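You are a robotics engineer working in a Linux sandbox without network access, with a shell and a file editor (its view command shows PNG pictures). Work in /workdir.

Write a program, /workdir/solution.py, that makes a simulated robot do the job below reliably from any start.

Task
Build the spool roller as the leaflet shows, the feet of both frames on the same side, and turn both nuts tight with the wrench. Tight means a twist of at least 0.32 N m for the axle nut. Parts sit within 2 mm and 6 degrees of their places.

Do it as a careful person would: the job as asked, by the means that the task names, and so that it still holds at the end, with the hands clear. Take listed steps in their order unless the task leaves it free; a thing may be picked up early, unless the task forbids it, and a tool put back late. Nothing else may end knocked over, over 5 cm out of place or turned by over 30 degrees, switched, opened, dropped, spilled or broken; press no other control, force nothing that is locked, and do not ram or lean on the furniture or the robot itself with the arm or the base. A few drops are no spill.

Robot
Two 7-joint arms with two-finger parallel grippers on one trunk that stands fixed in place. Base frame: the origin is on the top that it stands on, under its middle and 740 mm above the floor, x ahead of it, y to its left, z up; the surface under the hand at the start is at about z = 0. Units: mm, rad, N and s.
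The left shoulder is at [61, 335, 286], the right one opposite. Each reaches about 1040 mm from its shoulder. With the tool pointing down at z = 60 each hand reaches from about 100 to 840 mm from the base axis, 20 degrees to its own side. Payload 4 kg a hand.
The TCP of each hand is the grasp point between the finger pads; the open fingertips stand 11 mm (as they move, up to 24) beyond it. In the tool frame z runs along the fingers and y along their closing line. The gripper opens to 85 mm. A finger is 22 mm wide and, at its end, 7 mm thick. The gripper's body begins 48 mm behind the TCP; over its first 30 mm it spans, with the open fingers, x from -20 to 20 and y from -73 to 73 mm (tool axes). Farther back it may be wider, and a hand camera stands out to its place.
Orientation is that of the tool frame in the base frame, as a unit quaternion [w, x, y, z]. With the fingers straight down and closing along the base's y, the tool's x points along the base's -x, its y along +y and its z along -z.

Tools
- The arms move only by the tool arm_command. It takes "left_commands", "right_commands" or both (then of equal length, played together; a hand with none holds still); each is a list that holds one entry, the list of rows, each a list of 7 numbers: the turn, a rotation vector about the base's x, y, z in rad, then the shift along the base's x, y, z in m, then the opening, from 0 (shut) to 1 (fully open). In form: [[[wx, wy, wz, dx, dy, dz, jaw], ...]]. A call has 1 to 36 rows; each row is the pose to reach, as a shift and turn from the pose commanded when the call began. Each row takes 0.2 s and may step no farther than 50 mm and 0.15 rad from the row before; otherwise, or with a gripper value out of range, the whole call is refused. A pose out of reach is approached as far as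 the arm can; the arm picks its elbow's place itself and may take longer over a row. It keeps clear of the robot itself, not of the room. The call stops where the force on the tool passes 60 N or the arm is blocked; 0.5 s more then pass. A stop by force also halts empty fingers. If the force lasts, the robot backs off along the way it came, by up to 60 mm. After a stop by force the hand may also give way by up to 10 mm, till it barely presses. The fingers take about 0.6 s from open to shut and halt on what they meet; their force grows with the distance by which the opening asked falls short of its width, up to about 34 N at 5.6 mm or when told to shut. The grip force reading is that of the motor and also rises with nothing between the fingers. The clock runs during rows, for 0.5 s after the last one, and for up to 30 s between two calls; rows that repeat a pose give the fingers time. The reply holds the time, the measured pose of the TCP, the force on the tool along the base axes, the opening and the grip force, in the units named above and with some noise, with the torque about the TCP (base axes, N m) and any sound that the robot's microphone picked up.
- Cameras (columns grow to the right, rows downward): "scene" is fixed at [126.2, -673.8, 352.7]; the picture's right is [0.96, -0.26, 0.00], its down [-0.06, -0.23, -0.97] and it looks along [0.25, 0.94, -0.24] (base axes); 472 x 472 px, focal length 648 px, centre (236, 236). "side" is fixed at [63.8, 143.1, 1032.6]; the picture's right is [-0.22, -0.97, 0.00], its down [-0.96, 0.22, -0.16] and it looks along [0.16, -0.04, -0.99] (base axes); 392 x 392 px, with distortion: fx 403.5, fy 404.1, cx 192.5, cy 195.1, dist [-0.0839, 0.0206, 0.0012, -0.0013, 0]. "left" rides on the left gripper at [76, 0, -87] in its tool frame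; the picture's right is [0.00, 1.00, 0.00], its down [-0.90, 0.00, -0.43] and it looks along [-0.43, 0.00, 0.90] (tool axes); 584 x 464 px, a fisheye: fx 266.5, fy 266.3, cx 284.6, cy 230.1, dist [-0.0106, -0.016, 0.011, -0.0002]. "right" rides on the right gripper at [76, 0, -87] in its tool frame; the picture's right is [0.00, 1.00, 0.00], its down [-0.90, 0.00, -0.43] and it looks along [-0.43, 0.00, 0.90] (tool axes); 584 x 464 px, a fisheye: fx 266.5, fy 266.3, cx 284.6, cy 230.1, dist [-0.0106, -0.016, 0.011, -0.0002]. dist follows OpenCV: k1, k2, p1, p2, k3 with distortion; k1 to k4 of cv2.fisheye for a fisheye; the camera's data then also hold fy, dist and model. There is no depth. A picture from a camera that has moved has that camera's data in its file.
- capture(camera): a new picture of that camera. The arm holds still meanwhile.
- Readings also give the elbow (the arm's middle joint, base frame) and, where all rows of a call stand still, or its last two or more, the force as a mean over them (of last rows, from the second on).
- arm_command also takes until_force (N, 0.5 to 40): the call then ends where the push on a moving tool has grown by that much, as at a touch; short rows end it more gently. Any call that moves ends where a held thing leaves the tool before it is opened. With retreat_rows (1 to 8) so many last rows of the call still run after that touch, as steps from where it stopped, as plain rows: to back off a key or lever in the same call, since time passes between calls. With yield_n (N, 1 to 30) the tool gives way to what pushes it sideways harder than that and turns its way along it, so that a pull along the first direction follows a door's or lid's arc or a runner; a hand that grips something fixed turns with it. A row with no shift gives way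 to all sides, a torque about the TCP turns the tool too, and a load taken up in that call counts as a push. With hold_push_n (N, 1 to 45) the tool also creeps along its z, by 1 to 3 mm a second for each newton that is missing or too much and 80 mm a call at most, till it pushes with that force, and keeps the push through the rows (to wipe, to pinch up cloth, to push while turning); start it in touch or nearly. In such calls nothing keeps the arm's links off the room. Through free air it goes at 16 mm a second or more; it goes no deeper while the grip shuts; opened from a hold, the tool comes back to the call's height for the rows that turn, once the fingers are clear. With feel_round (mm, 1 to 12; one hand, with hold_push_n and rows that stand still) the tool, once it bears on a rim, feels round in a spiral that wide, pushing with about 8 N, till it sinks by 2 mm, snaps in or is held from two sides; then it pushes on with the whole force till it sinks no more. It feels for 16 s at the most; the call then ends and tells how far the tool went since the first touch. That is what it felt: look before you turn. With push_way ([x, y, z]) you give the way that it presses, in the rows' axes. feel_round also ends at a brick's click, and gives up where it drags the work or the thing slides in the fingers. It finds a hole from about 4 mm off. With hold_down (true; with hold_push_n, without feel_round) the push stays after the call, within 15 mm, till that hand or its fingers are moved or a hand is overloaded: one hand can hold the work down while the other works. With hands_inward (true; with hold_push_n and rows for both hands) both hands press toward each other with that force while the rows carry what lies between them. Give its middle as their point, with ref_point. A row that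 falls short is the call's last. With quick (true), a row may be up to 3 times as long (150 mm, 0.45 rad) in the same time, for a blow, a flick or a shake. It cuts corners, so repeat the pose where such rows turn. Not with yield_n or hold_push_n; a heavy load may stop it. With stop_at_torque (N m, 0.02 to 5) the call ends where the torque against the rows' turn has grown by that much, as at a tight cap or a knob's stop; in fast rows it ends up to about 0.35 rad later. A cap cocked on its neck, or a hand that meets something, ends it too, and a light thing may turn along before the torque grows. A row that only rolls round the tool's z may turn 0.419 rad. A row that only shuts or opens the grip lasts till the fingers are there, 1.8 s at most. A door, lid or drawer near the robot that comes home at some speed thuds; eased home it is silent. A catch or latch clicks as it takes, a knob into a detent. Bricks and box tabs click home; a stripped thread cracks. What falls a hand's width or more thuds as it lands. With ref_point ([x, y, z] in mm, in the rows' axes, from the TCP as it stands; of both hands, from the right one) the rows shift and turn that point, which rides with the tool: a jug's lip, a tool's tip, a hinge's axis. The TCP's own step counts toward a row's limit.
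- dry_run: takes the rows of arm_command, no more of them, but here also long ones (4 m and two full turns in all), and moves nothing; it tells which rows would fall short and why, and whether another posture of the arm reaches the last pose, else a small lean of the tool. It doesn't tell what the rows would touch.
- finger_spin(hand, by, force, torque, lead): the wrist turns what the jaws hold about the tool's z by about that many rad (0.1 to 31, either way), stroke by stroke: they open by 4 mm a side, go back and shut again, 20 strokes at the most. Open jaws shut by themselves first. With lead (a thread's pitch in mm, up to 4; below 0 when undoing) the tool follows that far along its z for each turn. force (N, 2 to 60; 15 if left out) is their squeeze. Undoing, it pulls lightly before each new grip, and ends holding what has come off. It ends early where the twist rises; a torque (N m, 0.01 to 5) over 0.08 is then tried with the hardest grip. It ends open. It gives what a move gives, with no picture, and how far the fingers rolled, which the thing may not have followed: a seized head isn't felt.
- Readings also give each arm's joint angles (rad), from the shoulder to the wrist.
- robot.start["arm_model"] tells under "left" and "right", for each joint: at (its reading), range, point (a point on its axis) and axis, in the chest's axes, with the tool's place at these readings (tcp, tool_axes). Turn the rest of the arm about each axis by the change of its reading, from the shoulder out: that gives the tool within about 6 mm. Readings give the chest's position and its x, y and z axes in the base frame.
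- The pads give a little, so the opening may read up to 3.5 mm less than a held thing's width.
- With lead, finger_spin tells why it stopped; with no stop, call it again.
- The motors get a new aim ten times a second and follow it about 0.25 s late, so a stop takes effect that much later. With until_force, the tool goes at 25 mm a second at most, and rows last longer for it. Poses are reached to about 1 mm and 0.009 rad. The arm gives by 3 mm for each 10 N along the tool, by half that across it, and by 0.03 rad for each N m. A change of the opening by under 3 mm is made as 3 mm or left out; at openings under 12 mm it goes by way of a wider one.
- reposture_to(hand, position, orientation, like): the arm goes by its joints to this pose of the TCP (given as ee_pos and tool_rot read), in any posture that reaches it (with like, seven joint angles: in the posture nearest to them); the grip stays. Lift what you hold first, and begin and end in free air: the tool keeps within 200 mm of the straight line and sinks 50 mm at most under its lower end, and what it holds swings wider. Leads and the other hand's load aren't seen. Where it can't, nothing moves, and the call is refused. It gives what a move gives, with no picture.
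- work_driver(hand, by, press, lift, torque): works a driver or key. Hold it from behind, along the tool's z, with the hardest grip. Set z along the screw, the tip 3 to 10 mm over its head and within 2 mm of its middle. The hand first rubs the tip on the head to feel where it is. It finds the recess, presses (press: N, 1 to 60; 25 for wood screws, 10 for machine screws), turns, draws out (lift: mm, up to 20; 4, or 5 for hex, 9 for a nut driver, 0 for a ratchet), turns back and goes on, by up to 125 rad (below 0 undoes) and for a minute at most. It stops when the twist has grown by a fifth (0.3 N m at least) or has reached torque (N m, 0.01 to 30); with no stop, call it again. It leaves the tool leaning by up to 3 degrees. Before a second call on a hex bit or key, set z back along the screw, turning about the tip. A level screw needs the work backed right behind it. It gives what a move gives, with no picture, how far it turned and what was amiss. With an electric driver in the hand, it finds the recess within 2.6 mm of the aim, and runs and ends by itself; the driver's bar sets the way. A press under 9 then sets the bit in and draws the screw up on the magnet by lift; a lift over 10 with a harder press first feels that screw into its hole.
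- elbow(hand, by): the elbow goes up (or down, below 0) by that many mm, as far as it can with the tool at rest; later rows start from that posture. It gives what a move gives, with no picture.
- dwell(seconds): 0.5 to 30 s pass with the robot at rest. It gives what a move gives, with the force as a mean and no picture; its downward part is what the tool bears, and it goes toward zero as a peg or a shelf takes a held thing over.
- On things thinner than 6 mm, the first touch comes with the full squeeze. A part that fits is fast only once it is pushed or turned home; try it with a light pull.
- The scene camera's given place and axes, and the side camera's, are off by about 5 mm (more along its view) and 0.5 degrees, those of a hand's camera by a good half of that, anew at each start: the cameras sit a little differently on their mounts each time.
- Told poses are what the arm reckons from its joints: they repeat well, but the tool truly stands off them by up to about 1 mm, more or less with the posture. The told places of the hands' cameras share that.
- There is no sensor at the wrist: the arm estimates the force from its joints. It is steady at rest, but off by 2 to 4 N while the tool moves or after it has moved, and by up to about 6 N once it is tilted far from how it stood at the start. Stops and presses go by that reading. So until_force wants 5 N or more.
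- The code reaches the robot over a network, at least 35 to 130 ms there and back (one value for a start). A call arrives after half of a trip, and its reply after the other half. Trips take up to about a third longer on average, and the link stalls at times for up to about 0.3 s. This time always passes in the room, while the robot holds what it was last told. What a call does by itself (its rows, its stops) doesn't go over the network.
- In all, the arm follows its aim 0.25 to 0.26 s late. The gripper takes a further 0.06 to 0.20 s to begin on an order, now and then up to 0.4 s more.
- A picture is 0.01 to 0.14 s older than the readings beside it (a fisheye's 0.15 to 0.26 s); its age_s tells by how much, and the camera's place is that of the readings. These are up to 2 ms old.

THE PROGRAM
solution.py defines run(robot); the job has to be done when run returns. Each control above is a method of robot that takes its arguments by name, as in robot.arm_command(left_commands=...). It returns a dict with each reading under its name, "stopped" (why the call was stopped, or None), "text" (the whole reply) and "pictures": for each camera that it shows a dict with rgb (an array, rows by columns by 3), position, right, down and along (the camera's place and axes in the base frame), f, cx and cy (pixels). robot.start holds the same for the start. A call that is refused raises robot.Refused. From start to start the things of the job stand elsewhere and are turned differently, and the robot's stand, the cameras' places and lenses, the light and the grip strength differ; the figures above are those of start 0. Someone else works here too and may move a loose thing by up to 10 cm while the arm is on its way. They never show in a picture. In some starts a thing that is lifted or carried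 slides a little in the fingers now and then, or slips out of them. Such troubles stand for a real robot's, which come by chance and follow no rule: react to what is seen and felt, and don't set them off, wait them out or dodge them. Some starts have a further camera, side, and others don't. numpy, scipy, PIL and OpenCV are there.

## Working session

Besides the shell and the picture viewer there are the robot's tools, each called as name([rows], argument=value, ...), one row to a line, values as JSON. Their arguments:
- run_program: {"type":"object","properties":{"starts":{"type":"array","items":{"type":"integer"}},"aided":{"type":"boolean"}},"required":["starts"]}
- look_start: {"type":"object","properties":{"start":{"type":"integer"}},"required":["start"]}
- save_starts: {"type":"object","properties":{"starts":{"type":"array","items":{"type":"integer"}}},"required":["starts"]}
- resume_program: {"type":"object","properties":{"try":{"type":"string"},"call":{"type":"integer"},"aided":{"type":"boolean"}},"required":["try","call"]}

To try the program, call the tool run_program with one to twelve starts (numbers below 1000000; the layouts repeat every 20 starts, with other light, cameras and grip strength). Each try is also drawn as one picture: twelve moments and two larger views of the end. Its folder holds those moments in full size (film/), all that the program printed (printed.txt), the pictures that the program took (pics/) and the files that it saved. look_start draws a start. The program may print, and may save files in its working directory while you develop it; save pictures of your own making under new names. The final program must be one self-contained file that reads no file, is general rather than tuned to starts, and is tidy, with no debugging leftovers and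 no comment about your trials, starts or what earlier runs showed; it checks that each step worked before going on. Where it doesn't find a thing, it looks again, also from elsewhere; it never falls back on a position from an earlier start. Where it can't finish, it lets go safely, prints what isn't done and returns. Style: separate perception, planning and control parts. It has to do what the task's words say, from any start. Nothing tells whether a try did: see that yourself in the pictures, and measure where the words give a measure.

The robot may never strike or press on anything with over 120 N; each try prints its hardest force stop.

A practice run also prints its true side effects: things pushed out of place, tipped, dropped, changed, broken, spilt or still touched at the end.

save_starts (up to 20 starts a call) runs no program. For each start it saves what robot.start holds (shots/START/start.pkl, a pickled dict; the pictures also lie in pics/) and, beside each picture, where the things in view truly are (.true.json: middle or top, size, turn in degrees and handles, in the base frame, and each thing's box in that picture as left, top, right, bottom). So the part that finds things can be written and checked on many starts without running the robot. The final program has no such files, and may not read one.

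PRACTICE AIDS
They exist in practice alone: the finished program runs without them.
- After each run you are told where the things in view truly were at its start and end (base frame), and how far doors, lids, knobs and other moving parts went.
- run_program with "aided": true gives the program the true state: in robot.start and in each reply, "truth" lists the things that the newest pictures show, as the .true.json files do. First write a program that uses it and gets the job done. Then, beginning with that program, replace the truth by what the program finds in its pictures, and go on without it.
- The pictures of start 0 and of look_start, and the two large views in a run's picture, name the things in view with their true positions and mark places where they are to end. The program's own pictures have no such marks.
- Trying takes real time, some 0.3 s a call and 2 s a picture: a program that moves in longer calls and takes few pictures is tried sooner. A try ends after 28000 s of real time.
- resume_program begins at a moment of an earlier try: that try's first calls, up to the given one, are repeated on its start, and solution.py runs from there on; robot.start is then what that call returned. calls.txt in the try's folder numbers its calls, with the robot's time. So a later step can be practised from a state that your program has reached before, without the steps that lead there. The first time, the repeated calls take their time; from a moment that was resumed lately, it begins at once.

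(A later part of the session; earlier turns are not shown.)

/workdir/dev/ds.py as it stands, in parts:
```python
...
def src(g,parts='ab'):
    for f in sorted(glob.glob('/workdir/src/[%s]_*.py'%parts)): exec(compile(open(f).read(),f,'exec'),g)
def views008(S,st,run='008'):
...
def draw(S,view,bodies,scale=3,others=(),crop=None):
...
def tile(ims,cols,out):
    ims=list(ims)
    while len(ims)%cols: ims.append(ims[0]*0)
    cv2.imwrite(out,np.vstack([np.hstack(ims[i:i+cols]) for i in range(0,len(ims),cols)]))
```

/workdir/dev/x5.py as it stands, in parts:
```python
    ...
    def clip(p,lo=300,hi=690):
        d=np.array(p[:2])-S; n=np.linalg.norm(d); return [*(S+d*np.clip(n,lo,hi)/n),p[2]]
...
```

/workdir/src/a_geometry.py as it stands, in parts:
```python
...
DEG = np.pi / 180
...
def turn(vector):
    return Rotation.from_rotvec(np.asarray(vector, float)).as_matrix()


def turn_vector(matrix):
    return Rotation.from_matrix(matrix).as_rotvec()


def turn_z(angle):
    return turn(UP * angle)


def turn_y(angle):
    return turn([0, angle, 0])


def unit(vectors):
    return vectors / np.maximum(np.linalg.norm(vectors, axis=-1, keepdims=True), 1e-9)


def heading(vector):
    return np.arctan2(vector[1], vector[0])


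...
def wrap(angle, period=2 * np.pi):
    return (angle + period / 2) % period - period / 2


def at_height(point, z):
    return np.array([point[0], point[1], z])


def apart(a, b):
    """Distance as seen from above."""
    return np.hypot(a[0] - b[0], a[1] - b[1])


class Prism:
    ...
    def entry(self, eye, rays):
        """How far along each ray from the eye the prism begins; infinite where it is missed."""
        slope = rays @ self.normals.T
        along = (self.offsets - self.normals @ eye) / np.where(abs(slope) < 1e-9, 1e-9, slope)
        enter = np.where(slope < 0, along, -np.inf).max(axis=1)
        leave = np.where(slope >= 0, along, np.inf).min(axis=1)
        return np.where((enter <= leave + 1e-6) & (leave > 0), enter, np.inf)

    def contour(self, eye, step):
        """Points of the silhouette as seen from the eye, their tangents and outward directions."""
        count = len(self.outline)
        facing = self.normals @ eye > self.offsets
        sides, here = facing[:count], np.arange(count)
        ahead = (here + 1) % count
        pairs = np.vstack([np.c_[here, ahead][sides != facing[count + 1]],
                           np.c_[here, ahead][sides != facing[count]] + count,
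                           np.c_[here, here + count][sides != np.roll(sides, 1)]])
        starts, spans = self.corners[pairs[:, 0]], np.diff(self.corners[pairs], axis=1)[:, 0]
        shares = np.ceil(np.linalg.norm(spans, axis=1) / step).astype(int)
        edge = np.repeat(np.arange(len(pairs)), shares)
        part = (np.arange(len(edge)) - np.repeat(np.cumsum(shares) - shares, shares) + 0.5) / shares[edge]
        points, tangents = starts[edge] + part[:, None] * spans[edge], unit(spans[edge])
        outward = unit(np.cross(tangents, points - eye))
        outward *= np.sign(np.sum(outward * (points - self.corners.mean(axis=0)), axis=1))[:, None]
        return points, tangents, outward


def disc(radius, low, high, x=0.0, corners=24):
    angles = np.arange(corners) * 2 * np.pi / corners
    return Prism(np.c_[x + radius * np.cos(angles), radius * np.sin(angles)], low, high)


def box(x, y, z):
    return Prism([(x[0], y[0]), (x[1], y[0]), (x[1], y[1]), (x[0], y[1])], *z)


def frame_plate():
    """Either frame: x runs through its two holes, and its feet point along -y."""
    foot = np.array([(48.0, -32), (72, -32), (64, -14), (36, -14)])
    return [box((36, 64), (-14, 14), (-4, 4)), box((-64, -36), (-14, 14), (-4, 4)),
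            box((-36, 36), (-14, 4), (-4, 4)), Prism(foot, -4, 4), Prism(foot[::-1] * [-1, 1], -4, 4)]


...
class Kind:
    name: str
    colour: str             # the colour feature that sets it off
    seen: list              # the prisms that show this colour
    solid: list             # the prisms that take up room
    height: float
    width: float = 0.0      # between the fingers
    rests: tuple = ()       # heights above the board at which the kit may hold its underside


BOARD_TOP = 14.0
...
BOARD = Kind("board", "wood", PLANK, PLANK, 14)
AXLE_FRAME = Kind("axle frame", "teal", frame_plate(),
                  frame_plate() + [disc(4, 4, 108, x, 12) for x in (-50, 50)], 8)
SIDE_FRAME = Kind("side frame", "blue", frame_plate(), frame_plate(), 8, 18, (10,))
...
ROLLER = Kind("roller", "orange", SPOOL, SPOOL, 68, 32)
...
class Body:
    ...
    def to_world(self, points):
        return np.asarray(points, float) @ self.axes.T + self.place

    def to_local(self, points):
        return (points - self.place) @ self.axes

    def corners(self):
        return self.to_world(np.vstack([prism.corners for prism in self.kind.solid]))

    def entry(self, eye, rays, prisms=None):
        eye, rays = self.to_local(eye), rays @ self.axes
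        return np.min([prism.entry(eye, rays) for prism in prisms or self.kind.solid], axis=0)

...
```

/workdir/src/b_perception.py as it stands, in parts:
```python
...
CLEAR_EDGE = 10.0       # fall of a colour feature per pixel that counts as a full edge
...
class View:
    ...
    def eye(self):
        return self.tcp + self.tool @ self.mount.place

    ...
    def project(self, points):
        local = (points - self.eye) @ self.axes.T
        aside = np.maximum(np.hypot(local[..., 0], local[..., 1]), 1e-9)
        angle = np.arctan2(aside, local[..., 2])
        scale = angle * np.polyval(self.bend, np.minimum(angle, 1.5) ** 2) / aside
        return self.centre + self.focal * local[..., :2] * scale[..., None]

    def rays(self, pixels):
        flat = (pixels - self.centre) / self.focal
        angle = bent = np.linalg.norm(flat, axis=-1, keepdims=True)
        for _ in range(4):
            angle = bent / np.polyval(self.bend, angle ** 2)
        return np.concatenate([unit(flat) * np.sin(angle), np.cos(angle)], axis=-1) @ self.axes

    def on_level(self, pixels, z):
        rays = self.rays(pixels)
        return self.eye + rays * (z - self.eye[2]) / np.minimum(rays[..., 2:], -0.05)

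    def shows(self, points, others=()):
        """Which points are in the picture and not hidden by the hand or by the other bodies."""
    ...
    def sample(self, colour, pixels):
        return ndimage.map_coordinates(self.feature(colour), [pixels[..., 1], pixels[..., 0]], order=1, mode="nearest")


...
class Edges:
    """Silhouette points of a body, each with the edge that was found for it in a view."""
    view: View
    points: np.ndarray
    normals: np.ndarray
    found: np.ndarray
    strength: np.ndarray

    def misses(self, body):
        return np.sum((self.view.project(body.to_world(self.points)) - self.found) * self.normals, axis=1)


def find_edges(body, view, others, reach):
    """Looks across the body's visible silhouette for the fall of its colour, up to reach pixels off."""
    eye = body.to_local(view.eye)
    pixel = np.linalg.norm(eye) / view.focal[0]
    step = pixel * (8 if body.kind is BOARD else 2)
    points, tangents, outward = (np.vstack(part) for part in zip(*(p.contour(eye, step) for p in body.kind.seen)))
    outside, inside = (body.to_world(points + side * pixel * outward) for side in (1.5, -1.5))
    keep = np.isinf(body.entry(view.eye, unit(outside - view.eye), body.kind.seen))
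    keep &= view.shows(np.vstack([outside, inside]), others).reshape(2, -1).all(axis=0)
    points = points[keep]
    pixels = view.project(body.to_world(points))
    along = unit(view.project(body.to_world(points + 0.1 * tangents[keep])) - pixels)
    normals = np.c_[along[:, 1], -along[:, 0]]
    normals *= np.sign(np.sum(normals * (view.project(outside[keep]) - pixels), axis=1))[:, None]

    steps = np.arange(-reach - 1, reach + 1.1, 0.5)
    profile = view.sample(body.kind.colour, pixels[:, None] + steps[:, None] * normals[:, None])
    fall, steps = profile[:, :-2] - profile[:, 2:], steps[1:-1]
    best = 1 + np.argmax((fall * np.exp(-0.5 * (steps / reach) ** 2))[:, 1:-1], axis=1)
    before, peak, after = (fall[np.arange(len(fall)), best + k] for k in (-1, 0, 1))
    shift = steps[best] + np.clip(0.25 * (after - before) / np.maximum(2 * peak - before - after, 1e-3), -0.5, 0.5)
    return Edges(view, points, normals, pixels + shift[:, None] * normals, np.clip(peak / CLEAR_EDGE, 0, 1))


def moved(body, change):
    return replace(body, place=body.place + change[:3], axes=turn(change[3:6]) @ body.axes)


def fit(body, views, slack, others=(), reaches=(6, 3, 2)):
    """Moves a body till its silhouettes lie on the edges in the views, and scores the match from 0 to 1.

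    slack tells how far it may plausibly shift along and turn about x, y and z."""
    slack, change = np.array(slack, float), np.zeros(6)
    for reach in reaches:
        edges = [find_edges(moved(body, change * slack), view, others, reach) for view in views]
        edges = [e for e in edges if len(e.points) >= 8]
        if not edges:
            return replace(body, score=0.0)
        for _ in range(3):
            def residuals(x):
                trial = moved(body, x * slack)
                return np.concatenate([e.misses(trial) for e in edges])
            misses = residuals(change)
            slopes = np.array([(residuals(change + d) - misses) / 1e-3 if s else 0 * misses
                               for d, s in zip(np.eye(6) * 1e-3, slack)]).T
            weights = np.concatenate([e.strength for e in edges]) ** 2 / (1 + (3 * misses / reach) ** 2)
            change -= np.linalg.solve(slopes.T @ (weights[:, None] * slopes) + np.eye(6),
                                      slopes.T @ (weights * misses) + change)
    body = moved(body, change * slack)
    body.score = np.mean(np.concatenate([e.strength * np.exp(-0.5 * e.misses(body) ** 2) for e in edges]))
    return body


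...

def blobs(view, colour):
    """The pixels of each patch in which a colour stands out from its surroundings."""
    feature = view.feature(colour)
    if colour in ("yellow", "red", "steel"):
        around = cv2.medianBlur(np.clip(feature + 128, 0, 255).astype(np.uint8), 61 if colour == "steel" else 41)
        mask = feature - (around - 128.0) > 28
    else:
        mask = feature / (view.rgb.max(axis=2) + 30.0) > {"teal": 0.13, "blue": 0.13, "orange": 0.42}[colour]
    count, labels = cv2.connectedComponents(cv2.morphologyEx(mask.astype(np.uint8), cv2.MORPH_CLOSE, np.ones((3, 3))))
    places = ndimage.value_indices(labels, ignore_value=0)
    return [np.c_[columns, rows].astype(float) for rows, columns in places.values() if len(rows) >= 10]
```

View /workdir/pics/m1.png

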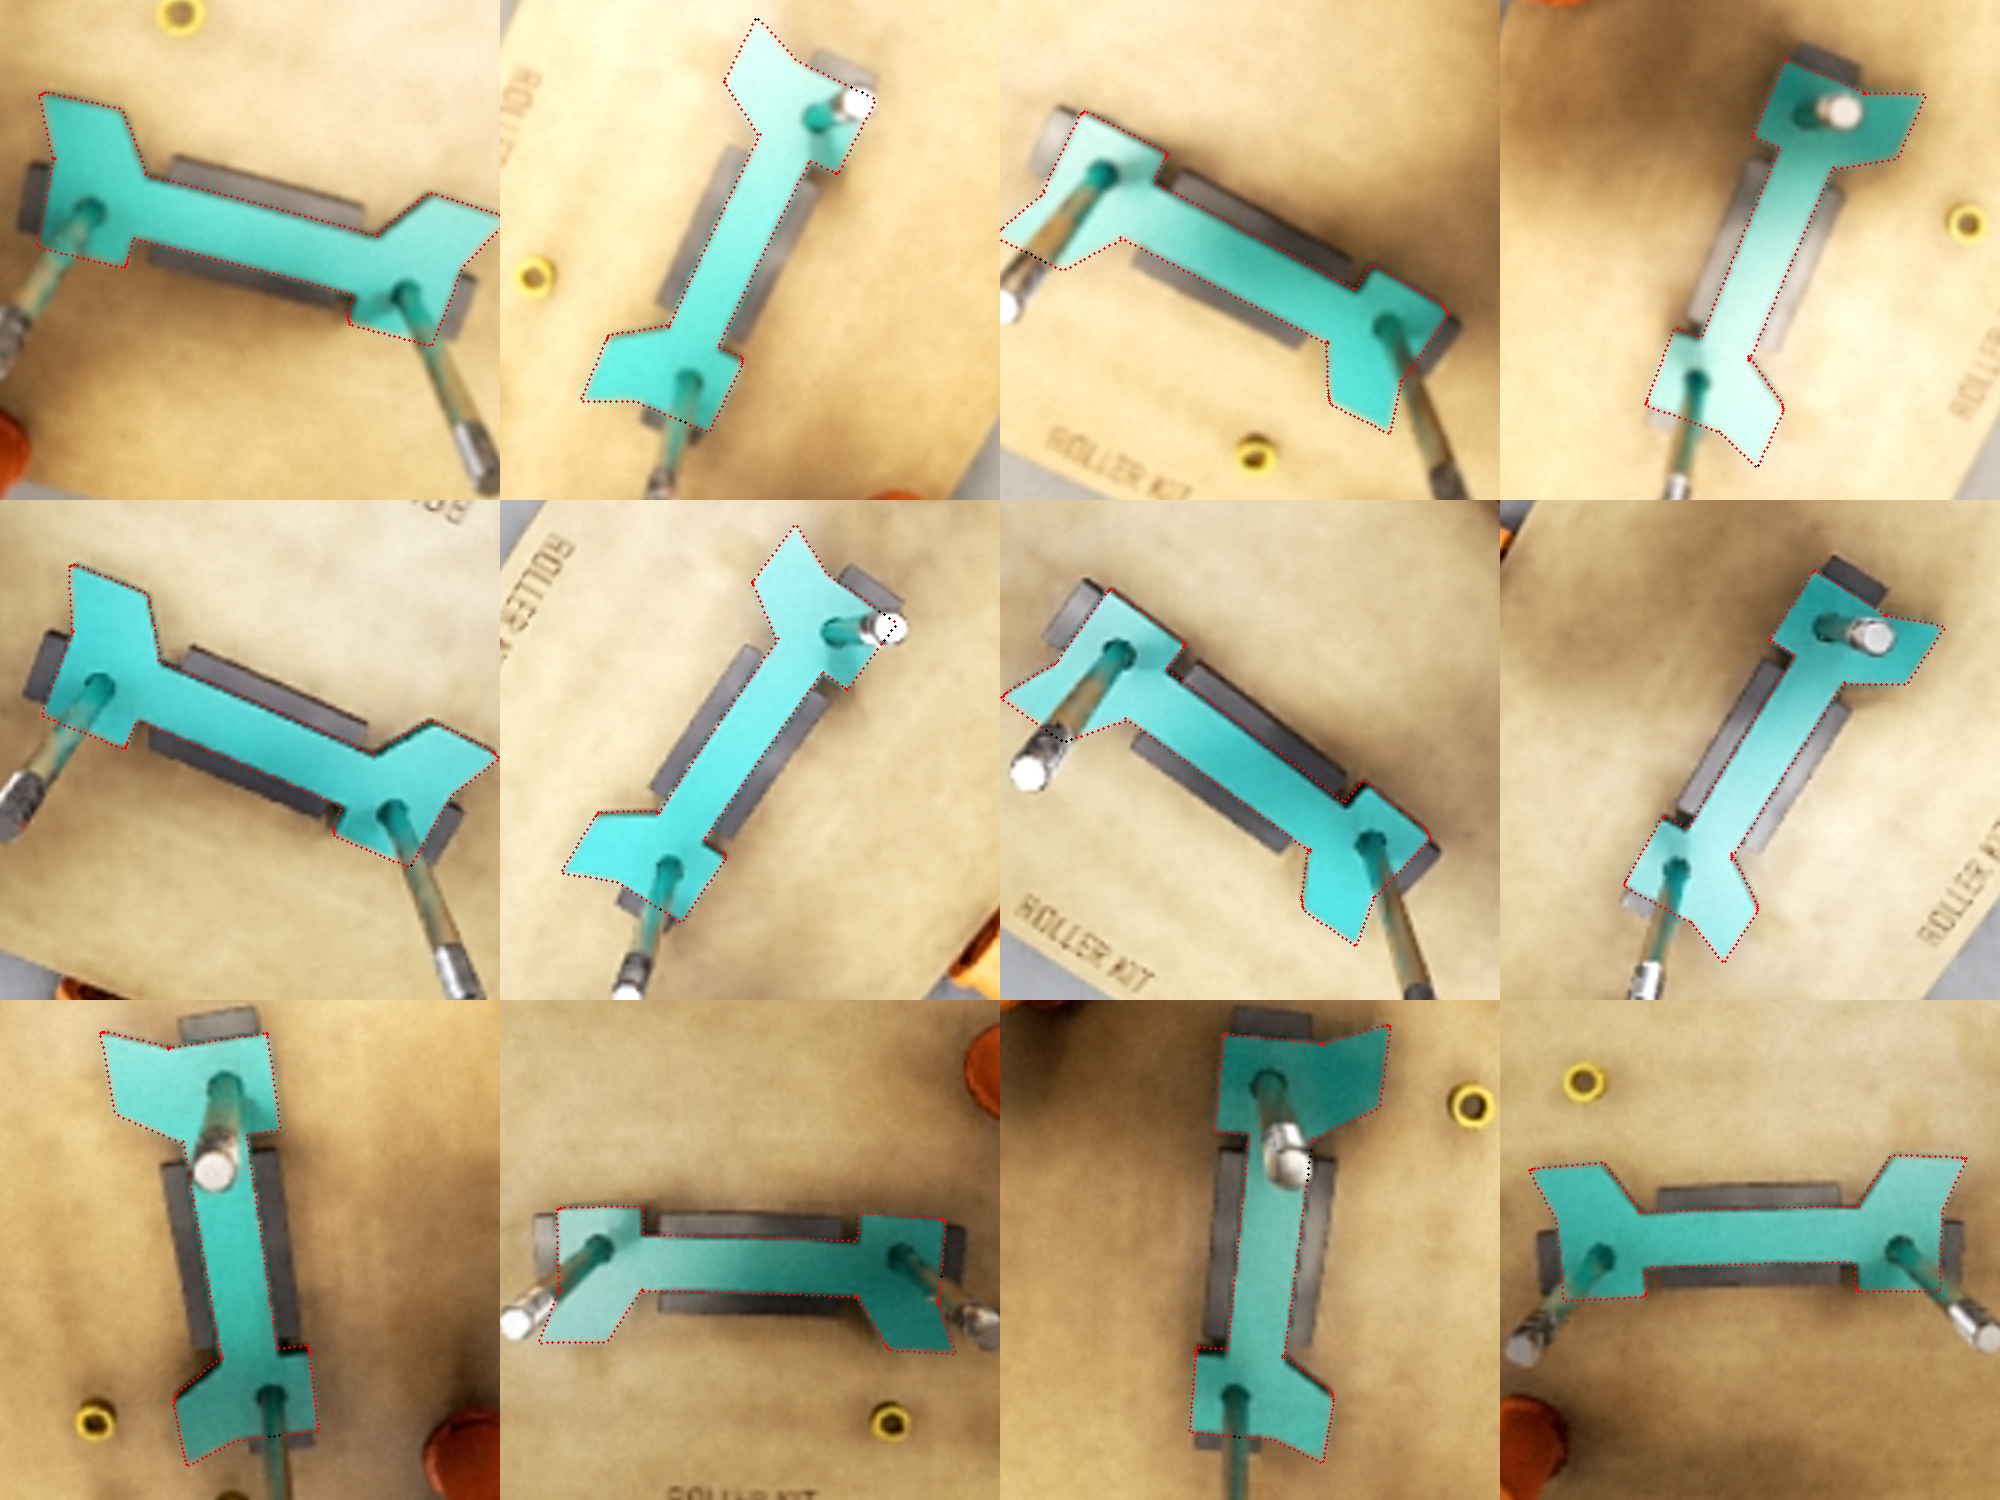

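```bash
cd /workdir; python3 - <<'E'
import re
a=open('src/a_geometry.py').read()
a=a.replace('''        """Points of the silhouette as seen from the eye, their tangents and outward directions."""''','''        """Points of the silhouette seen from the eye: their tangents, their outward directions,
        and how wide the side face looks that lies between each of them and the nearer end face."""''')
a=a.replace('''        return points, tangents, outward
''','''        farther = facing[count] & (points[:, 2] == self.low) | facing[count + 1] & (points[:, 2] == self.high)
        return points, tangents, outward, farther * (self.high - self.low) * abs(outward[:, 2])
''')
a=a.replace('''    rests: tuple = ()       # heights above the board at which the kit may hold its underside
''','''    rests: tuple = ()       # heights above the board at which the kit may hold its underside
    covers: tuple = ()      # those of its solid prisms that may hide the coloured ones
''')
a=a.replace('''AXLE_FRAME = Kind("axle frame", "teal", frame_plate(),
                  frame_plate() + [disc(4, 4, 108, x, 12) for x in (-50, 50)], 8)''','''AXLES = [disc(4, 4, 108, x, 12) for x in (-50, 50)]
NEST = [box(x, y, (-4, 3)) for x, y in (((-31, 31), (4.3, 12)), ((-31, 31), (-22, -14.3)),
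                                        ((64.3, 72), (-13, 10)), ((-72, -64.3), (-13, 10)))]
AXLE_FRAME = Kind("axle frame", "teal", frame_plate(), frame_plate() + AXLES + NEST, 8, covers=(*AXLES, *NEST))''')
open('src/a_geometry.py','w').write(a)
b=open('src/b_perception.py').read()
b=b.replace('''    points, tangents, outward = (np.vstack(part) for part in zip(*(p.contour(eye, step) for p in body.kind.seen)))
    outside, inside = (body.to_world(points + side * pixel * outward) for side in (1.5, -1.5))
    keep = np.isinf(body.entry(view.eye, unit(outside - view.eye), body.kind.seen))
''','''    points, tangents, outward, side = map(np.concatenate, zip(*(p.contour(eye, step) for p in body.kind.seen)))
    outside, inside = (body.to_world(points + off * pixel * outward) for off in (1.5, -1.5))
    keep = np.isinf(body.entry(view.eye, unit(outside - view.eye), body.kind.seen))
    if body.kind.covers:
        for probe in (outside, body.to_world(points)):
            keep &= body.entry(view.eye, unit(probe - view.eye), body.kind.covers) > np.linalg.norm(probe - view.eye, axis=1)
''')
b=b.replace('''    return Edges(view, points, normals, pixels + shift[:, None] * normals, np.clip(peak / CLEAR_EDGE, 0, 1))''','''    strength = np.clip(peak / CLEAR_EDGE, 0, 1)
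    blurred = (side[keep] > 0.5 * pixel) & (side[keep] < 4 * pixel)     # two edges that run into one
    return Edges(view, points, normals, pixels + shift[:, None] * normals, strength,
                 strength ** 2 * np.where(blurred, 0.15, 1))''')
b=b.replace('''    strength: np.ndarray
''','''    strength: np.ndarray
    weight: np.ndarray
''')
i=b.index('def fit('); j=b.index('def blobs(')
b=b[:i]+'''def settle(misses_at, start, weights, reach):
    """Robust least squares for unknowns that are scaled to a plausible size of one about zero."""
    x = start.copy()
    for _ in range(3):
        misses = misses_at(x)
        slopes = np.array([(misses_at(x + step) - misses) / 1e-3 for step in np.eye(len(x)) * 1e-3]).T
        trust = weights / (1 + (3 * misses / reach) ** 2)
        x -= np.linalg.solve(slopes.T @ (trust[:, None] * slopes) + np.eye(len(x)), slopes.T @ (trust * misses) + x)
    return x


def fit(body, views, slack, others=(), reaches=(6, 3, 2)):
    """Moves a body till its silhouettes lie on the edges in the views, and scores the match from 0 to 1.

    slack tells how far it may plausibly shift along and turn about x, y and z."""
    x = np.zeros(6)
    for reach in reaches:
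        edges = [find_edges(moved(body, x * slack), view, others, reach) for view in views]
        edges = [e for e in edges if len(e.points) >= 8]
        if not edges:
            return replace(body, score=0.0)

        def misses_at(trial):
            there = moved(body, trial * slack)
            return np.concatenate([e.misses(there) for e in edges])
        x = settle(misses_at, x, np.concatenate([e.weight for e in edges]), reach)
    strength = np.concatenate([e.strength for e in edges])
    return replace(moved(body, x * slack), score=np.mean(strength * np.exp(-0.5 * misses_at(x) ** 2)))


def calibrate(mount, views, bodies, others):
    """Corrects a camera's mount so that views from all round agree on where these level bodies lie."""
    place, axes = mount.place, mount.axes

    def apply(x):
        mount.place, mount.axes = place + 2 * x[:3], axes @ turn(0.3 * DEG * x[3:6])
        return [moved(body, [5 * dx, 5 * dy, 0, 0, 0, 0.02 * spin])
                for body, (dx, dy, spin, _) in zip(bodies, x[6:].reshape(-1, 4))]

    x = np.zeros(6 + 4 * len(bodies))
    for reach in (9, 5, 3, 2, 2):
        edges = [(k, find_edges(body, view, others, reach)) for k, body in enumerate(apply(x)) for view in views]

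        def misses_at(trial):
            there = apply(trial)
            return np.concatenate([e.misses(there[k]) + 0.3 * trial[9 + 4 * k] for k, e in edges])
        x = settle(misses_at, x, np.concatenate([e.weight for _, e in edges]), reach)
    calibrate.x = x
    return apply(x)


'''+b[j:]
open('src/b_perception.py','w').write(b)
E
cat > dev/t_cal.py <<'E'
from ds import *
import time
S=globals(); src(S)
ims=[]
for st in (100,101,102,103,104,105,107,108,109,110,111):
  for mode in (0,1):
    m,V,tr=views008(S,st); af=[t for t in tr if t['name']=='axle frame'][0]; bd=[t for t in tr if 'board' in t['name']][0]
    f=Body(AXLE_FRAME,np.array([*bd['centre'][:2],18.]),turn_z(af['yaw']*DEG)); p0=m.place.copy()
    B=[f]
    if mode: B+=[Body(BOARD,at_height(f.place,7),f.axes),Body(SIDE_FRAME,f.to_world([200,75,10]),f.axes)]
    oth=[Body(ROLLER,np.array(t['centre']),np.eye(3)) for t in tr if t['name']=='flanged roller' and t['tilt']==0]
    t=time.time(); G=calibrate(m,V[:8],B,oth); t=time.time()-t; g=G[0]
    print(st,'%.1fs'%t,'dt',m.place-p0,'dw',turn_vector(m.told_axes.T@m.axes)/DEG,'frame',g.place[:2]-f.place[:2],'%.2f'%(heading(g.axes[:,0])/DEG),calibrate.x[9::4]*.3)
    if mode: print('    ',np.array([fit(g,[v],np.array((3,3,0,0,0,.1)),oth).place[:2]-g.place[:2] for v in V]).T)
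    if mode and st in(105,111): ims+=[draw(S,v,G,1.5,oth) for v in V[1:3]]
tile(ims,2,'/workdir/pics/m1.png')
E
cd dev; python3 t_cal.py
```

```text
100 0.2s dt [-3.15 -0.1   1.08] dw [0.12 0.25 0.42] frame [ 0.05 -0.37] -90.08 [-0.08]
100 0.6s dt [-3.57 -0.03  0.45] dw [0.1  0.17 0.41] frame [ 0.05 -0.38] -90.07 [0.01 0.16 0.45]
     [[-0.23 -0.04  0.13 -0.07  0.23  0.1  -0.19 -0.11  0.14  0.1   0.13  0.02 -0.25  0.05]
 [-0.32 -0.25  0.04  0.02 -0.09 -0.02  0.14 -0.01 -0.24  0.02  0.14  0.14  0.24 -0.22]]
101 0.2s dt [0.19 1.91 3.86] dw [-0.08  0.41  0.11] frame [-0.12 -0.02] -90.00 [-0.06]
101 0.6s dt [-0.04  2.1   3.03] dw [-0.14  0.37  0.13] frame [-0.11 -0.04] -89.97 [0.09 0.38 0.33]
     [[-0.4   0.11  0.2  -0.06  0.28  0.05 -0.28 -0.1   0.26 -0.38 -0.37 -0.28 -0.11  0.09]
 [-0.67 -0.12  0.07  0.31 -0.11 -0.02  0.    0.04  0.1  -2.55  0.84  0.48  0.55 -0.45]]
102 0.2s dt [5.6  0.77 1.9 ] dw [-0.17  0.15 -0.06] frame [ 0.21 -0.84] -90.11 [-0.05]
102 0.6s dt [5.83 0.79 1.33] dw [-0.17  0.2  -0.07] frame [ 0.24 -0.86] -90.12 [0.05 0.14 0.35]
     [[-0.17 -0.01  0.4   0.01  0.22 -0.13 -0.18 -0.1  -0.01 -0.96 -0.2  -0.23 -0.16 -0.32]
 [-0.22  0.2   0.15  0.1  -0.03 -0.17  0.11 -0.03 -0.34 -1.49  0.83  0.27  0.31 -0.31]]
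103 0.2s dt [ 5.64  1.62 -3.35] dw [ 0.15  0.08 -0.04] frame [ 0.13 -0.41] -90.03 [-0.09]
103 0.6s dt [ 5.38  1.97 -4.13] dw [ 0.06  0.03 -0.03] frame [ 0.15 -0.47] -90.02 [0.02 0.21 0.44]
     [[-0.41 -0.05  0.35 -0.04  0.29  0.06 -0.33 -0.09  0.61  0.19  0.27 -0.09  0.14 -0.34]
 [-0.3   0.03 -0.22 -0.28  0.18 -0.08  0.19 -0.04 -1.25  0.22 -0.41  0.08 -0.29 -0.85]]
104 0.2s dt [ 1.32 -0.88 -1.9 ] dw [ 0.    0.24 -0.12] frame [-0.29 -0.34] -90.00 [-0.03]
104 0.6s dt [ 1.57 -0.73 -2.51] dw [-0.03  0.3  -0.15] frame [-0.25 -0.39] -90.03 [0.07 0.26 0.36]
     [[-0.07  0.17  0.17  0.18  0.16 -0.09 -0.32 -0.05 -0.35  0.13 -0.77 -0.31  0.1  -0.01 -0.12]
 [-0.19 -0.15 -0.01  0.05  0.1   0.14  0.08 -0.12 -1.23 -0.38 -0.37  0.46  0.31  0.36 -0.34]]
105 0.2s dt [-1.32  0.54  0.21] dw [ 0.15 -0.12 -0.14] frame [0.54 0.21] -90.04 [-0.02]
105 0.6s dt [-1.38  0.85 -0.33] dw [ 0.07 -0.12 -0.13] frame [0.59 0.15] -90.02 [0.07 0.37 0.28]
     [[ 0.14  0.07  0.27 -0.1   0.34  0.02 -0.42 -0.16  0.07 -0.44 -0.13 -0.16 -0.13 -0.15]
 [-0.59 -0.    0.18 -0.2   0.03  0.02  0.31 -0.08  0.28  0.46  0.39  0.38  0.13 -0.73]]
107 0.2s dt [ 1.47  1.51 -2.93] dw [ 0.14 -0.03 -0.21] frame [ 0.03 -0.05] -90.03 [-0.09]
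107 0.6s dt [ 1.02  1.56 -3.65] dw [ 0.13 -0.12 -0.21] frame [ 0.03 -0.04] -90.03 [0.02 0.17 0.42]
     [[-0.14 -0.06 -0.06 -0.08  0.17  0.25 -0.31  0.01 -0.24  0.02 -0.13  0.07 -0.25]
 [-0.13  0.09 -0.13  0.12  0.09 -0.13  0.05 -0.03  0.05  0.44  0.38  0.26 -0.32]]
108 0.2s dt [ 1.51  1.61 -0.65] dw [-0.24  0.25 -0.06] frame [ 0.06 -0.2 ] -90.02 [-0.08]
108 0.6s dt [ 1.2   1.76 -1.24] dw [-0.28  0.2  -0.09] frame [ 0.08 -0.22] -90.03 [0.03 0.3  0.36]
     [[-0.56 -0.08  0.16  0.05  0.11  0.16 -0.16 -0.13 -0.18 -0.16 -0.41 -0.33 -0.06  0.16 -0.13]
 [-0.27 -0.2   0.04  0.08 -0.09 -0.27  0.28  0.07 -0.46 -0.78 -0.36  0.67  0.36  0.65 -0.22]]
109 0.2s dt [1.09 0.97 1.14] dw [-0.12  0.17  0.05] frame [-0.44  0.46] -89.89 [-0.03]
109 0.6s dt [1.13 0.87 0.5 ] dw [-0.1   0.18  0.06] frame [-0.41  0.48] -89.89 [0.06 0.18 0.43]
     [[-0.13  0.24 -0.03  0.13  0.11  0.06 -0.39  0.04 -0.58 -0.22 -0.29 -0.15  0.46]
 [-0.11  0.03  0.2   0.14 -0.04 -0.06  0.05  0.03 -0.22  0.6   0.21  0.54 -0.09]]
110 0.2s dt [ 1.05  1.64 -4.4 ] dw [-0.39  0.13  0.17] frame [ 0.28 -0.1 ] -90.03 [-0.01]
110 0.6s dt [ 0.96  1.84 -4.86] dw [-0.44  0.12  0.16] frame [ 0.31 -0.13] -90.03 [0.07 0.26 0.36]
     [[-0.04  0.06  0.11  0.06  0.2  -0.06 -0.29  0.01 -0.51  0.33 -0.   -0.32 -0.11 -0.42 -0.13]
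 [-0.4   0.1   0.12  0.06  0.01 -0.08  0.03  0.07 -1.64 -0.45 -0.78  0.47  0.28  0.35 -0.47]]
111 0.2s dt [ 2.32 -2.12  2.43] dw [-0.08  0.38 -0.21] frame [-0.36 -0.17] 0.06 [-0.07]
111 0.6s dt [ 2.58 -2.22  2.17] dw [-0.05  0.45 -0.23] frame [-0.34 -0.14] 0.03 [0.01 0.36 0.19]
     [[ 0.15 -0.25 -0.12 -0.58  0.17  0.14  0.1  -0.29  0.74  1.52 -0.37 -0.12 -0.37  0.5 ]
 [-0.71 -0.    0.16 -0.25 -0.12 -0.11  0.05  0.33  0.2  -0.19 -0.06  0.11  0.17  0.28]]
```

```bash
cd /workdir; python3 - <<'E'
b=open('src/b_perception.py').read()
b=b.replace("    calibrate.x = x\n","")
b=b.replace("    x = np.zeros(6)\n    for reach in reaches:","    x, slack = np.zeros(6), np.array(slack, float)\n    for reach in reaches:")
j=b.index('def blobs(')
b=b[:j]+'''def beyond_board(board, points):
    """How far points lie outside the board as seen from above; below zero where they are over it."""
    return np.max(abs(board.to_local(points)[..., :2]) - [300, 110], axis=-1)


def patches(view, colour, board):
    """The pixels of each patch in which a colour stands out from its surroundings."""
    feature = view.feature(colour)
    if colour in ("yellow", "red", "steel"):
        around = cv2.medianBlur(np.clip(feature + 128, 0, 255).astype(np.uint8), 61) - 128.0
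        mask = feature - around > 28
    else:
        mask = feature / (view.rgb.max(axis=2) + 30.0) > (0.42 if colour == "orange" else 0.13)
    if colour == "steel":
        rows, columns = np.nonzero(mask)
        mask[rows, columns] = beyond_board(board, view.on_level(np.c_[columns, rows], BOARD_TOP)) < -2
    labels = cv2.connectedComponents(cv2.morphologyEx(mask.astype(np.uint8), cv2.MORPH_CLOSE, np.ones((3, 3))))[1]
    groups = ndimage.value_indices(labels, ignore_value=0).values()
    return [np.c_[columns, rows].astype(float) for rows, columns in groups if len(rows) >= 10]


def guesses(kind, view, pixels, board):
    """The poses in which a part of this kind could make this patch."""
    size = np.ptp(np.vstack([prism.corners for prism in kind.solid]), axis=0)
    face = np.mean([prism.corners.mean(axis=0) for prism in kind.seen], axis=0)
    floors = [BOARD_TOP + rest for rest in (0, *kind.rests)] + ([0.0] if board else [])
    for floor, lying in itertools.product(floors, (False, True) if kind in (SPACER, ROLLER) else (False,)):
        z = floor + size[0 if lying else 2] / 2 if kind in (SPACER, ROLLER) else floor + kind.height / 2
        points = view.on_level(pixels, z + face[2])
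        middle = at_height(points.mean(axis=0), z)
        if board and (beyond_board(board, middle) > 5 if floor else not -5 < beyond_board(board, middle) < 220):
            continue
        long = np.linalg.eigh(np.cov(points[:, :2].T))[1][:, 1]
        along = (points - middle)[:, :2] @ long
        extent = np.ptp(along) / np.linalg.norm(size[[0, 2]] if kind is not AXLE_FRAME else size[:2])
        if not (0.7 if size[0] > 100 else 0.25) < extent < 1.6:
            continue
        yaw = heading(long)
        if lying:
            yield from (Body(kind, middle, turn_z(yaw + k * 45 * DEG) @ turn_y(90 * DEG)) for k in range(4))
        elif kind is SPANNER:
            yield Body(kind, middle + way(yaw) * (along.min() + 10.5), turn_z(yaw))
            yield Body(kind, middle + way(yaw) * (along.max() - 10.5), turn_z(yaw + np.pi))
        elif kind in (AXLE_FRAME, SIDE_FRAME):
            yield from (Body(kind, middle + turn_z(a) @ [0, 8, 0], turn_z(a)) for a in (yaw, yaw + np.pi))
        else:
            yield from (Body(kind, middle, turn_z(a * DEG)) for a in ((0, 20, 40) if kind is NUT else (0,)))


def slack_of(body, shift=4.0, lift=0.0):
    """How a part may differ from a guess: a lying roller may also rest aslant on an edge."""
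    if body.kind is ROLLER and not body.upright:
        return shift, shift, 5 * lift, 0.1 * lift, 0.1 * lift, 0.2
    spins = not body.upright or body.kind not in (SPACER, BEARING, ROLLER)
    return shift, shift, lift, 0, 0, 0.2 * spins


def search(kind, views, board, others, near=None, least=0.55):
    """All parts of a kind that the views show (or only those near a place), the best match first."""
    found = []
    for view in views:
        for pixels in patches(view, kind.colour, board):
            ray = view.rays(pixels.mean(axis=0, keepdims=True))
            if any(np.isfinite(body.entry(view.eye, ray)[0]) for body in [*found, *view.hand]
                   + [body for body in others if body.kind is kind]):
                continue
            trials = [fit(body, [view], slack_of(body), others, (6, 3)) for body in guesses(kind, view, pixels, board)
                      if near is None or apart(body.place, near[0]) < near[1]]
            trials = sorted((t for t in trials if t.score > 0.4), key=lambda t: -t.score)[:6]
            trials = [fit(t, views, slack_of(t, 2, 0.3), others, (3, 2)) for t in trials]
            best = max(trials, key=lambda t: t.score, default=None)
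            if best and best.score > least:
                found.append(best)
    found.sort(key=lambda body: -body.score)
    return [body for k, body in enumerate(found)
            if all(apart(body.place, better.place) > 0.8 * max(kind.width, 13) for better in found[:k])]


def board_under(frame, views, others):
    """The board, whose nest in the middle holds the axle frame."""
    guess = Body(BOARD, at_height(frame.place, BOARD_TOP / 2), turn_z(heading(frame.axes[:, 0])))
    return fit(guess, views, (5, 5, 0, 0, 0, 0.02), others)


def fixture_spots(board, views, others):
    """Points of the board (in its own axes) that no view shows as bare wood: its pegs and rests."""
    grid = np.stack(np.meshgrid(np.arange(-296.0, 297), np.arange(-106.0, 107), [7.0], indexing="ij"), axis=-1)[:, :, 0]
    bare, seen = np.zeros(grid.shape[:2], bool), np.zeros(grid.shape[:2], bool)
    points = board.to_world(grid.reshape(-1, 3))
    for view in views:
        wood = view.sample("wood", view.project(points)).reshape(seen.shape)
        sharp = np.linalg.norm(points - view.eye, axis=1) < 420
        free = (sharp & view.shows(points, others)).reshape(seen.shape)
        around = cv2.medianBlur(np.clip(wood, 0, 255).astype(np.uint8), 71)
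        bare |= free & (wood > 0.6 * around)
        seen |= free
    return grid[seen & ~bare]


@dataclass
class Slope:
    """A board that leans, as the leaflet does: its foot line and how it rises behind that."""
    foot: np.ndarray
    back: np.ndarray
    rise: float
    half_width: float

    def heights(self, points, top=290.0):
        depth = (points - self.foot) @ self.back
        inside = (abs((points - self.foot) @ np.cross(UP, self.back)) < self.half_width) & (depth < 1.3 * top / self.rise)
        return np.where(inside, np.clip(depth * self.rise, 0, top), 0)


def raised_points(views, board):
    """Marks that stand above the table beside the board, triangulated from pairs of views."""
    sift, points = cv2.SIFT_create(1500), [np.zeros((0, 3))]
    marks = [(view, *sift.detectAndCompute(cv2.cvtColor(view.rgb, cv2.COLOR_RGB2GRAY), None)) for view in views]
    for (a, keys_a, looks_a), (b, keys_b, looks_b) in itertools.combinations(marks, 2):
        pairs = [m for m, n in cv2.BFMatcher().knnMatch(looks_a, looks_b, k=2) if m.distance < 0.8 * n.distance]
        if np.linalg.norm(a.eye - b.eye) < 50 or not pairs:
            continue
        from_a = a.rays(np.array([keys_a[m.queryIdx].pt for m in pairs]))
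        from_b = b.rays(np.array([keys_b[m.trainIdx].pt for m in pairs]))
        across = np.cross(from_a, from_b)
        spread = np.maximum(np.linalg.norm(across, axis=1), 1e-6)
        distance = np.sum(np.cross(b.eye - a.eye, from_b) * across, axis=1) / spread ** 2
        good = (spread > 0.12) & (distance > 100) & (distance < 700) & (abs(across @ (b.eye - a.eye)) < 2 * spread)
        points.append(a.eye + from_a[good] * distance[good, None])
    points = np.vstack(points)
    return points[(points[:, 2] > 10) & (points[:, 2] < 300) & (beyond_board(board, points) > 15)]


def find_leaflet(views, board):
    """The leaflet's face, as the steep plane that holds most of the raised marks."""
    points, best = raised_points(views, board), np.zeros((0, 3))
    chance = np.random.default_rng(0)
    for _ in range(600 if len(points) > 10 else 0):
        a, b, c = points[chance.choice(len(points), 3, replace=False)]
        normal = unit(np.cross(b - a, c - a))
        on = abs((points - a) @ normal) < 3
        if 0.2 < abs(normal[2]) < 0.85 and on.sum() > len(best):
            best = points[on]
    if len(best) < 25:
        return None
    middle = np.median(best, axis=0)
    best = best[np.linalg.norm(best - middle, axis=1) < 350]
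    middle = best.mean(axis=0)
    normal = np.linalg.eigh(np.cov(best.T))[1][:, 0]
    normal *= np.sign(normal[2])
    back, rise = -unit(at_height(normal, 0)), np.hypot(*normal[:2]) / normal[2]
    side = np.cross(UP, back)
    left, right = np.percentile((best - middle) @ side, [1, 99])
    foot = at_height(middle, 0) - back * middle[2] / rise + side * (left + right) / 2
    return Slope(foot, back, rise, max(right - left, 420 - (right - left) / 2, 420) / 2 + 45)


'''
open('src/b_perception.py','w').write(b)
E
cat > dev/t_surv.py <<'E'
from ds import *
import time
S=globals(); src(S)
ims=[];maps=[]
NAMES={'spacer':'axle spacer','roller':'flanged roller','bearing':'skate bearing','nut':'axle nut','side frame':'side frame','spanner':'spanner'}
for st in [int(a) for a in sys.argv[1:]] or (100,101,102,103,104,105,107,108,109,110,111):
    m,V,tr=views008(S,st); t0=time.time()
    fr=search(AXLE_FRAME,V[:1],None,[]); f=fr[0]; bd=board_under(f,V[:1],[])
    s='%d frames %s board %.2f'%(st,[round(x.score,2) for x in fr],bd.score)
    f,bd=calibrate(m,V[:8],[f,bd],[])
    lf=find_leaflet(V[:4],bd); t=[t for t in tr if 'leaflet' in t['name']][0]
    if lf:
        u=way(t['yaw']*DEG); v=np.cross(UP,u); d=lf.foot-t['centre']
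        s+=' leaf foot %.0f side %.0f yaw %.1f slope %.0f hw %.0f'%(d@v,d@u,wrap(heading(lf.back)-heading(v))/DEG,np.arctan(lf.rise)/DEG,lf.half_width)
    print(s)
    oth=[f,bd]
    for k,n in ((ROLLER,2),(SIDE_FRAME,1),(BEARING,4),(SPANNER,1),(SPACER,4),(NUT,2)):
        t1=time.time(); F=search(k,V[1:4],bd,oth,least=.4); s='  %s %.1fs'%(k.name,time.time()-t1)
        for b in F:
            T=[t for t in tr if t['name']==NAMES[k.name]]; c=b.to_world([77 if k is SPANNER else 0,-9 if k is SIDE_FRAME else 0,0])
            t=min(T,key=lambda t:apart(t['centre'],c)); e=np.linalg.norm(c-t['centre'])
            ok=b.upright==(abs(t['tilt']-90)>45)
            s+=' | %.2f'%b.score+(' e%.1f'%e if e<10 else ' FALSE%s'%bd.to_local(c).round())+('' if ok or e>10 else ' ATT')
            if not b.upright and e<10: s+=' L%.0f/%.0f'%(heading(b.axes[:,2])/DEG,np.arccos(abs(b.axes[2,2]))/DEG)
        if len(F)<n: s+=' MISSING'
        print(s); oth+=F[:n]
    sp=fixture_spots(bd,V[1:8],[o for o in oth if o.kind in(ROLLER,AXLE_FRAME)])
    im=np.zeros((220,600,3),np.uint8)+200; im[(110-sp[:,1]).astype(int),(sp[:,0]+300).astype(int)]=0; im[:2]=255; maps.append(im)
    print('   total %.1f'%(time.time()-t0))
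tile(maps,3,'/workdir/pics/m1.png')
E
cd dev; python3 t_surv.py
```

```text
Traceback (most recent call last):
  File "/workdir/dev/t_surv.py", line 8, in <module>
    fr=search(AXLE_FRAME,V[:1],None,[]); f=fr[0]; bd=board_under(f,V[:1],[])
                                           ~~^^^
IndexError: list index out of range
```

View /workdir/pics/m1.png

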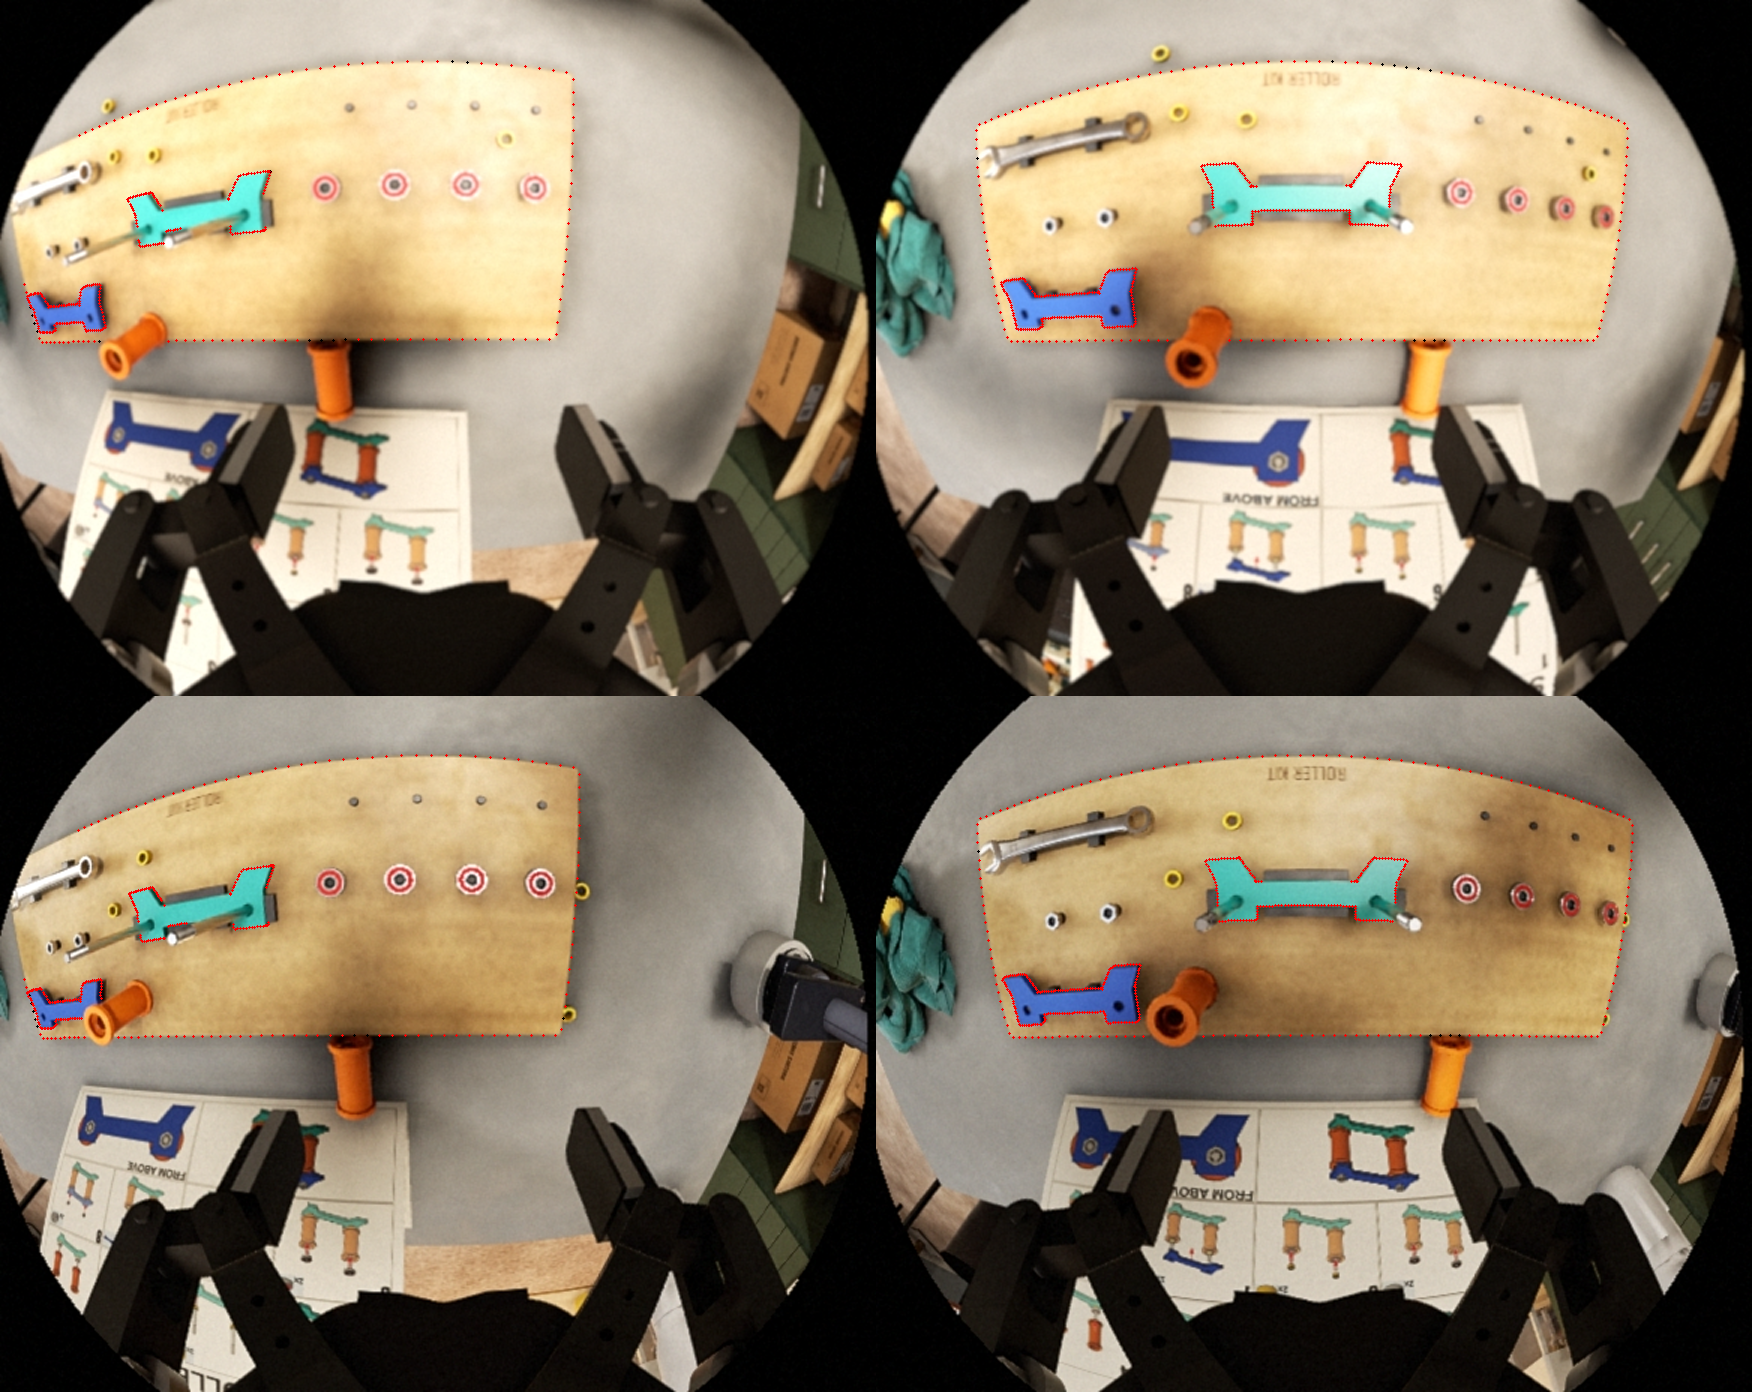

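```bash
cd /workdir/dev; cat > t1.py <<'E'
from ds import *
S=globals(); src(S)
m,V,tr=views008(S,100); v=V[0]
for px in patches(v,'teal',None):
    G=list(guesses(AXLE_FRAME,v,px,None))
    if len(px)>100: print(len(px),px.mean(0),[(g.place,heading(g.axes[:,0]),fit(g,[v],slack_of(g),[],(6,3)).score) for g in G])
E
python3 t1.py
```

```text
111 [102.45  70.64] []
8120 [ 83.   125.95] []
465 [335.52  94.13] []
825 [388.94 100.81] []
123 [436.92 204.42] []
133 [493.14 287.78] [(array([677.77, 524.78,  18.  ]), np.float64(1.4096903418416096), np.float64(0.20129009051242858)), (array([693.57, 522.22,  18.  ]), np.float64(-1.7319023117481838), np.float64(0.2900671786406028))]
105 [445.5  299.41] []
153 [310.04 319.54] []
```

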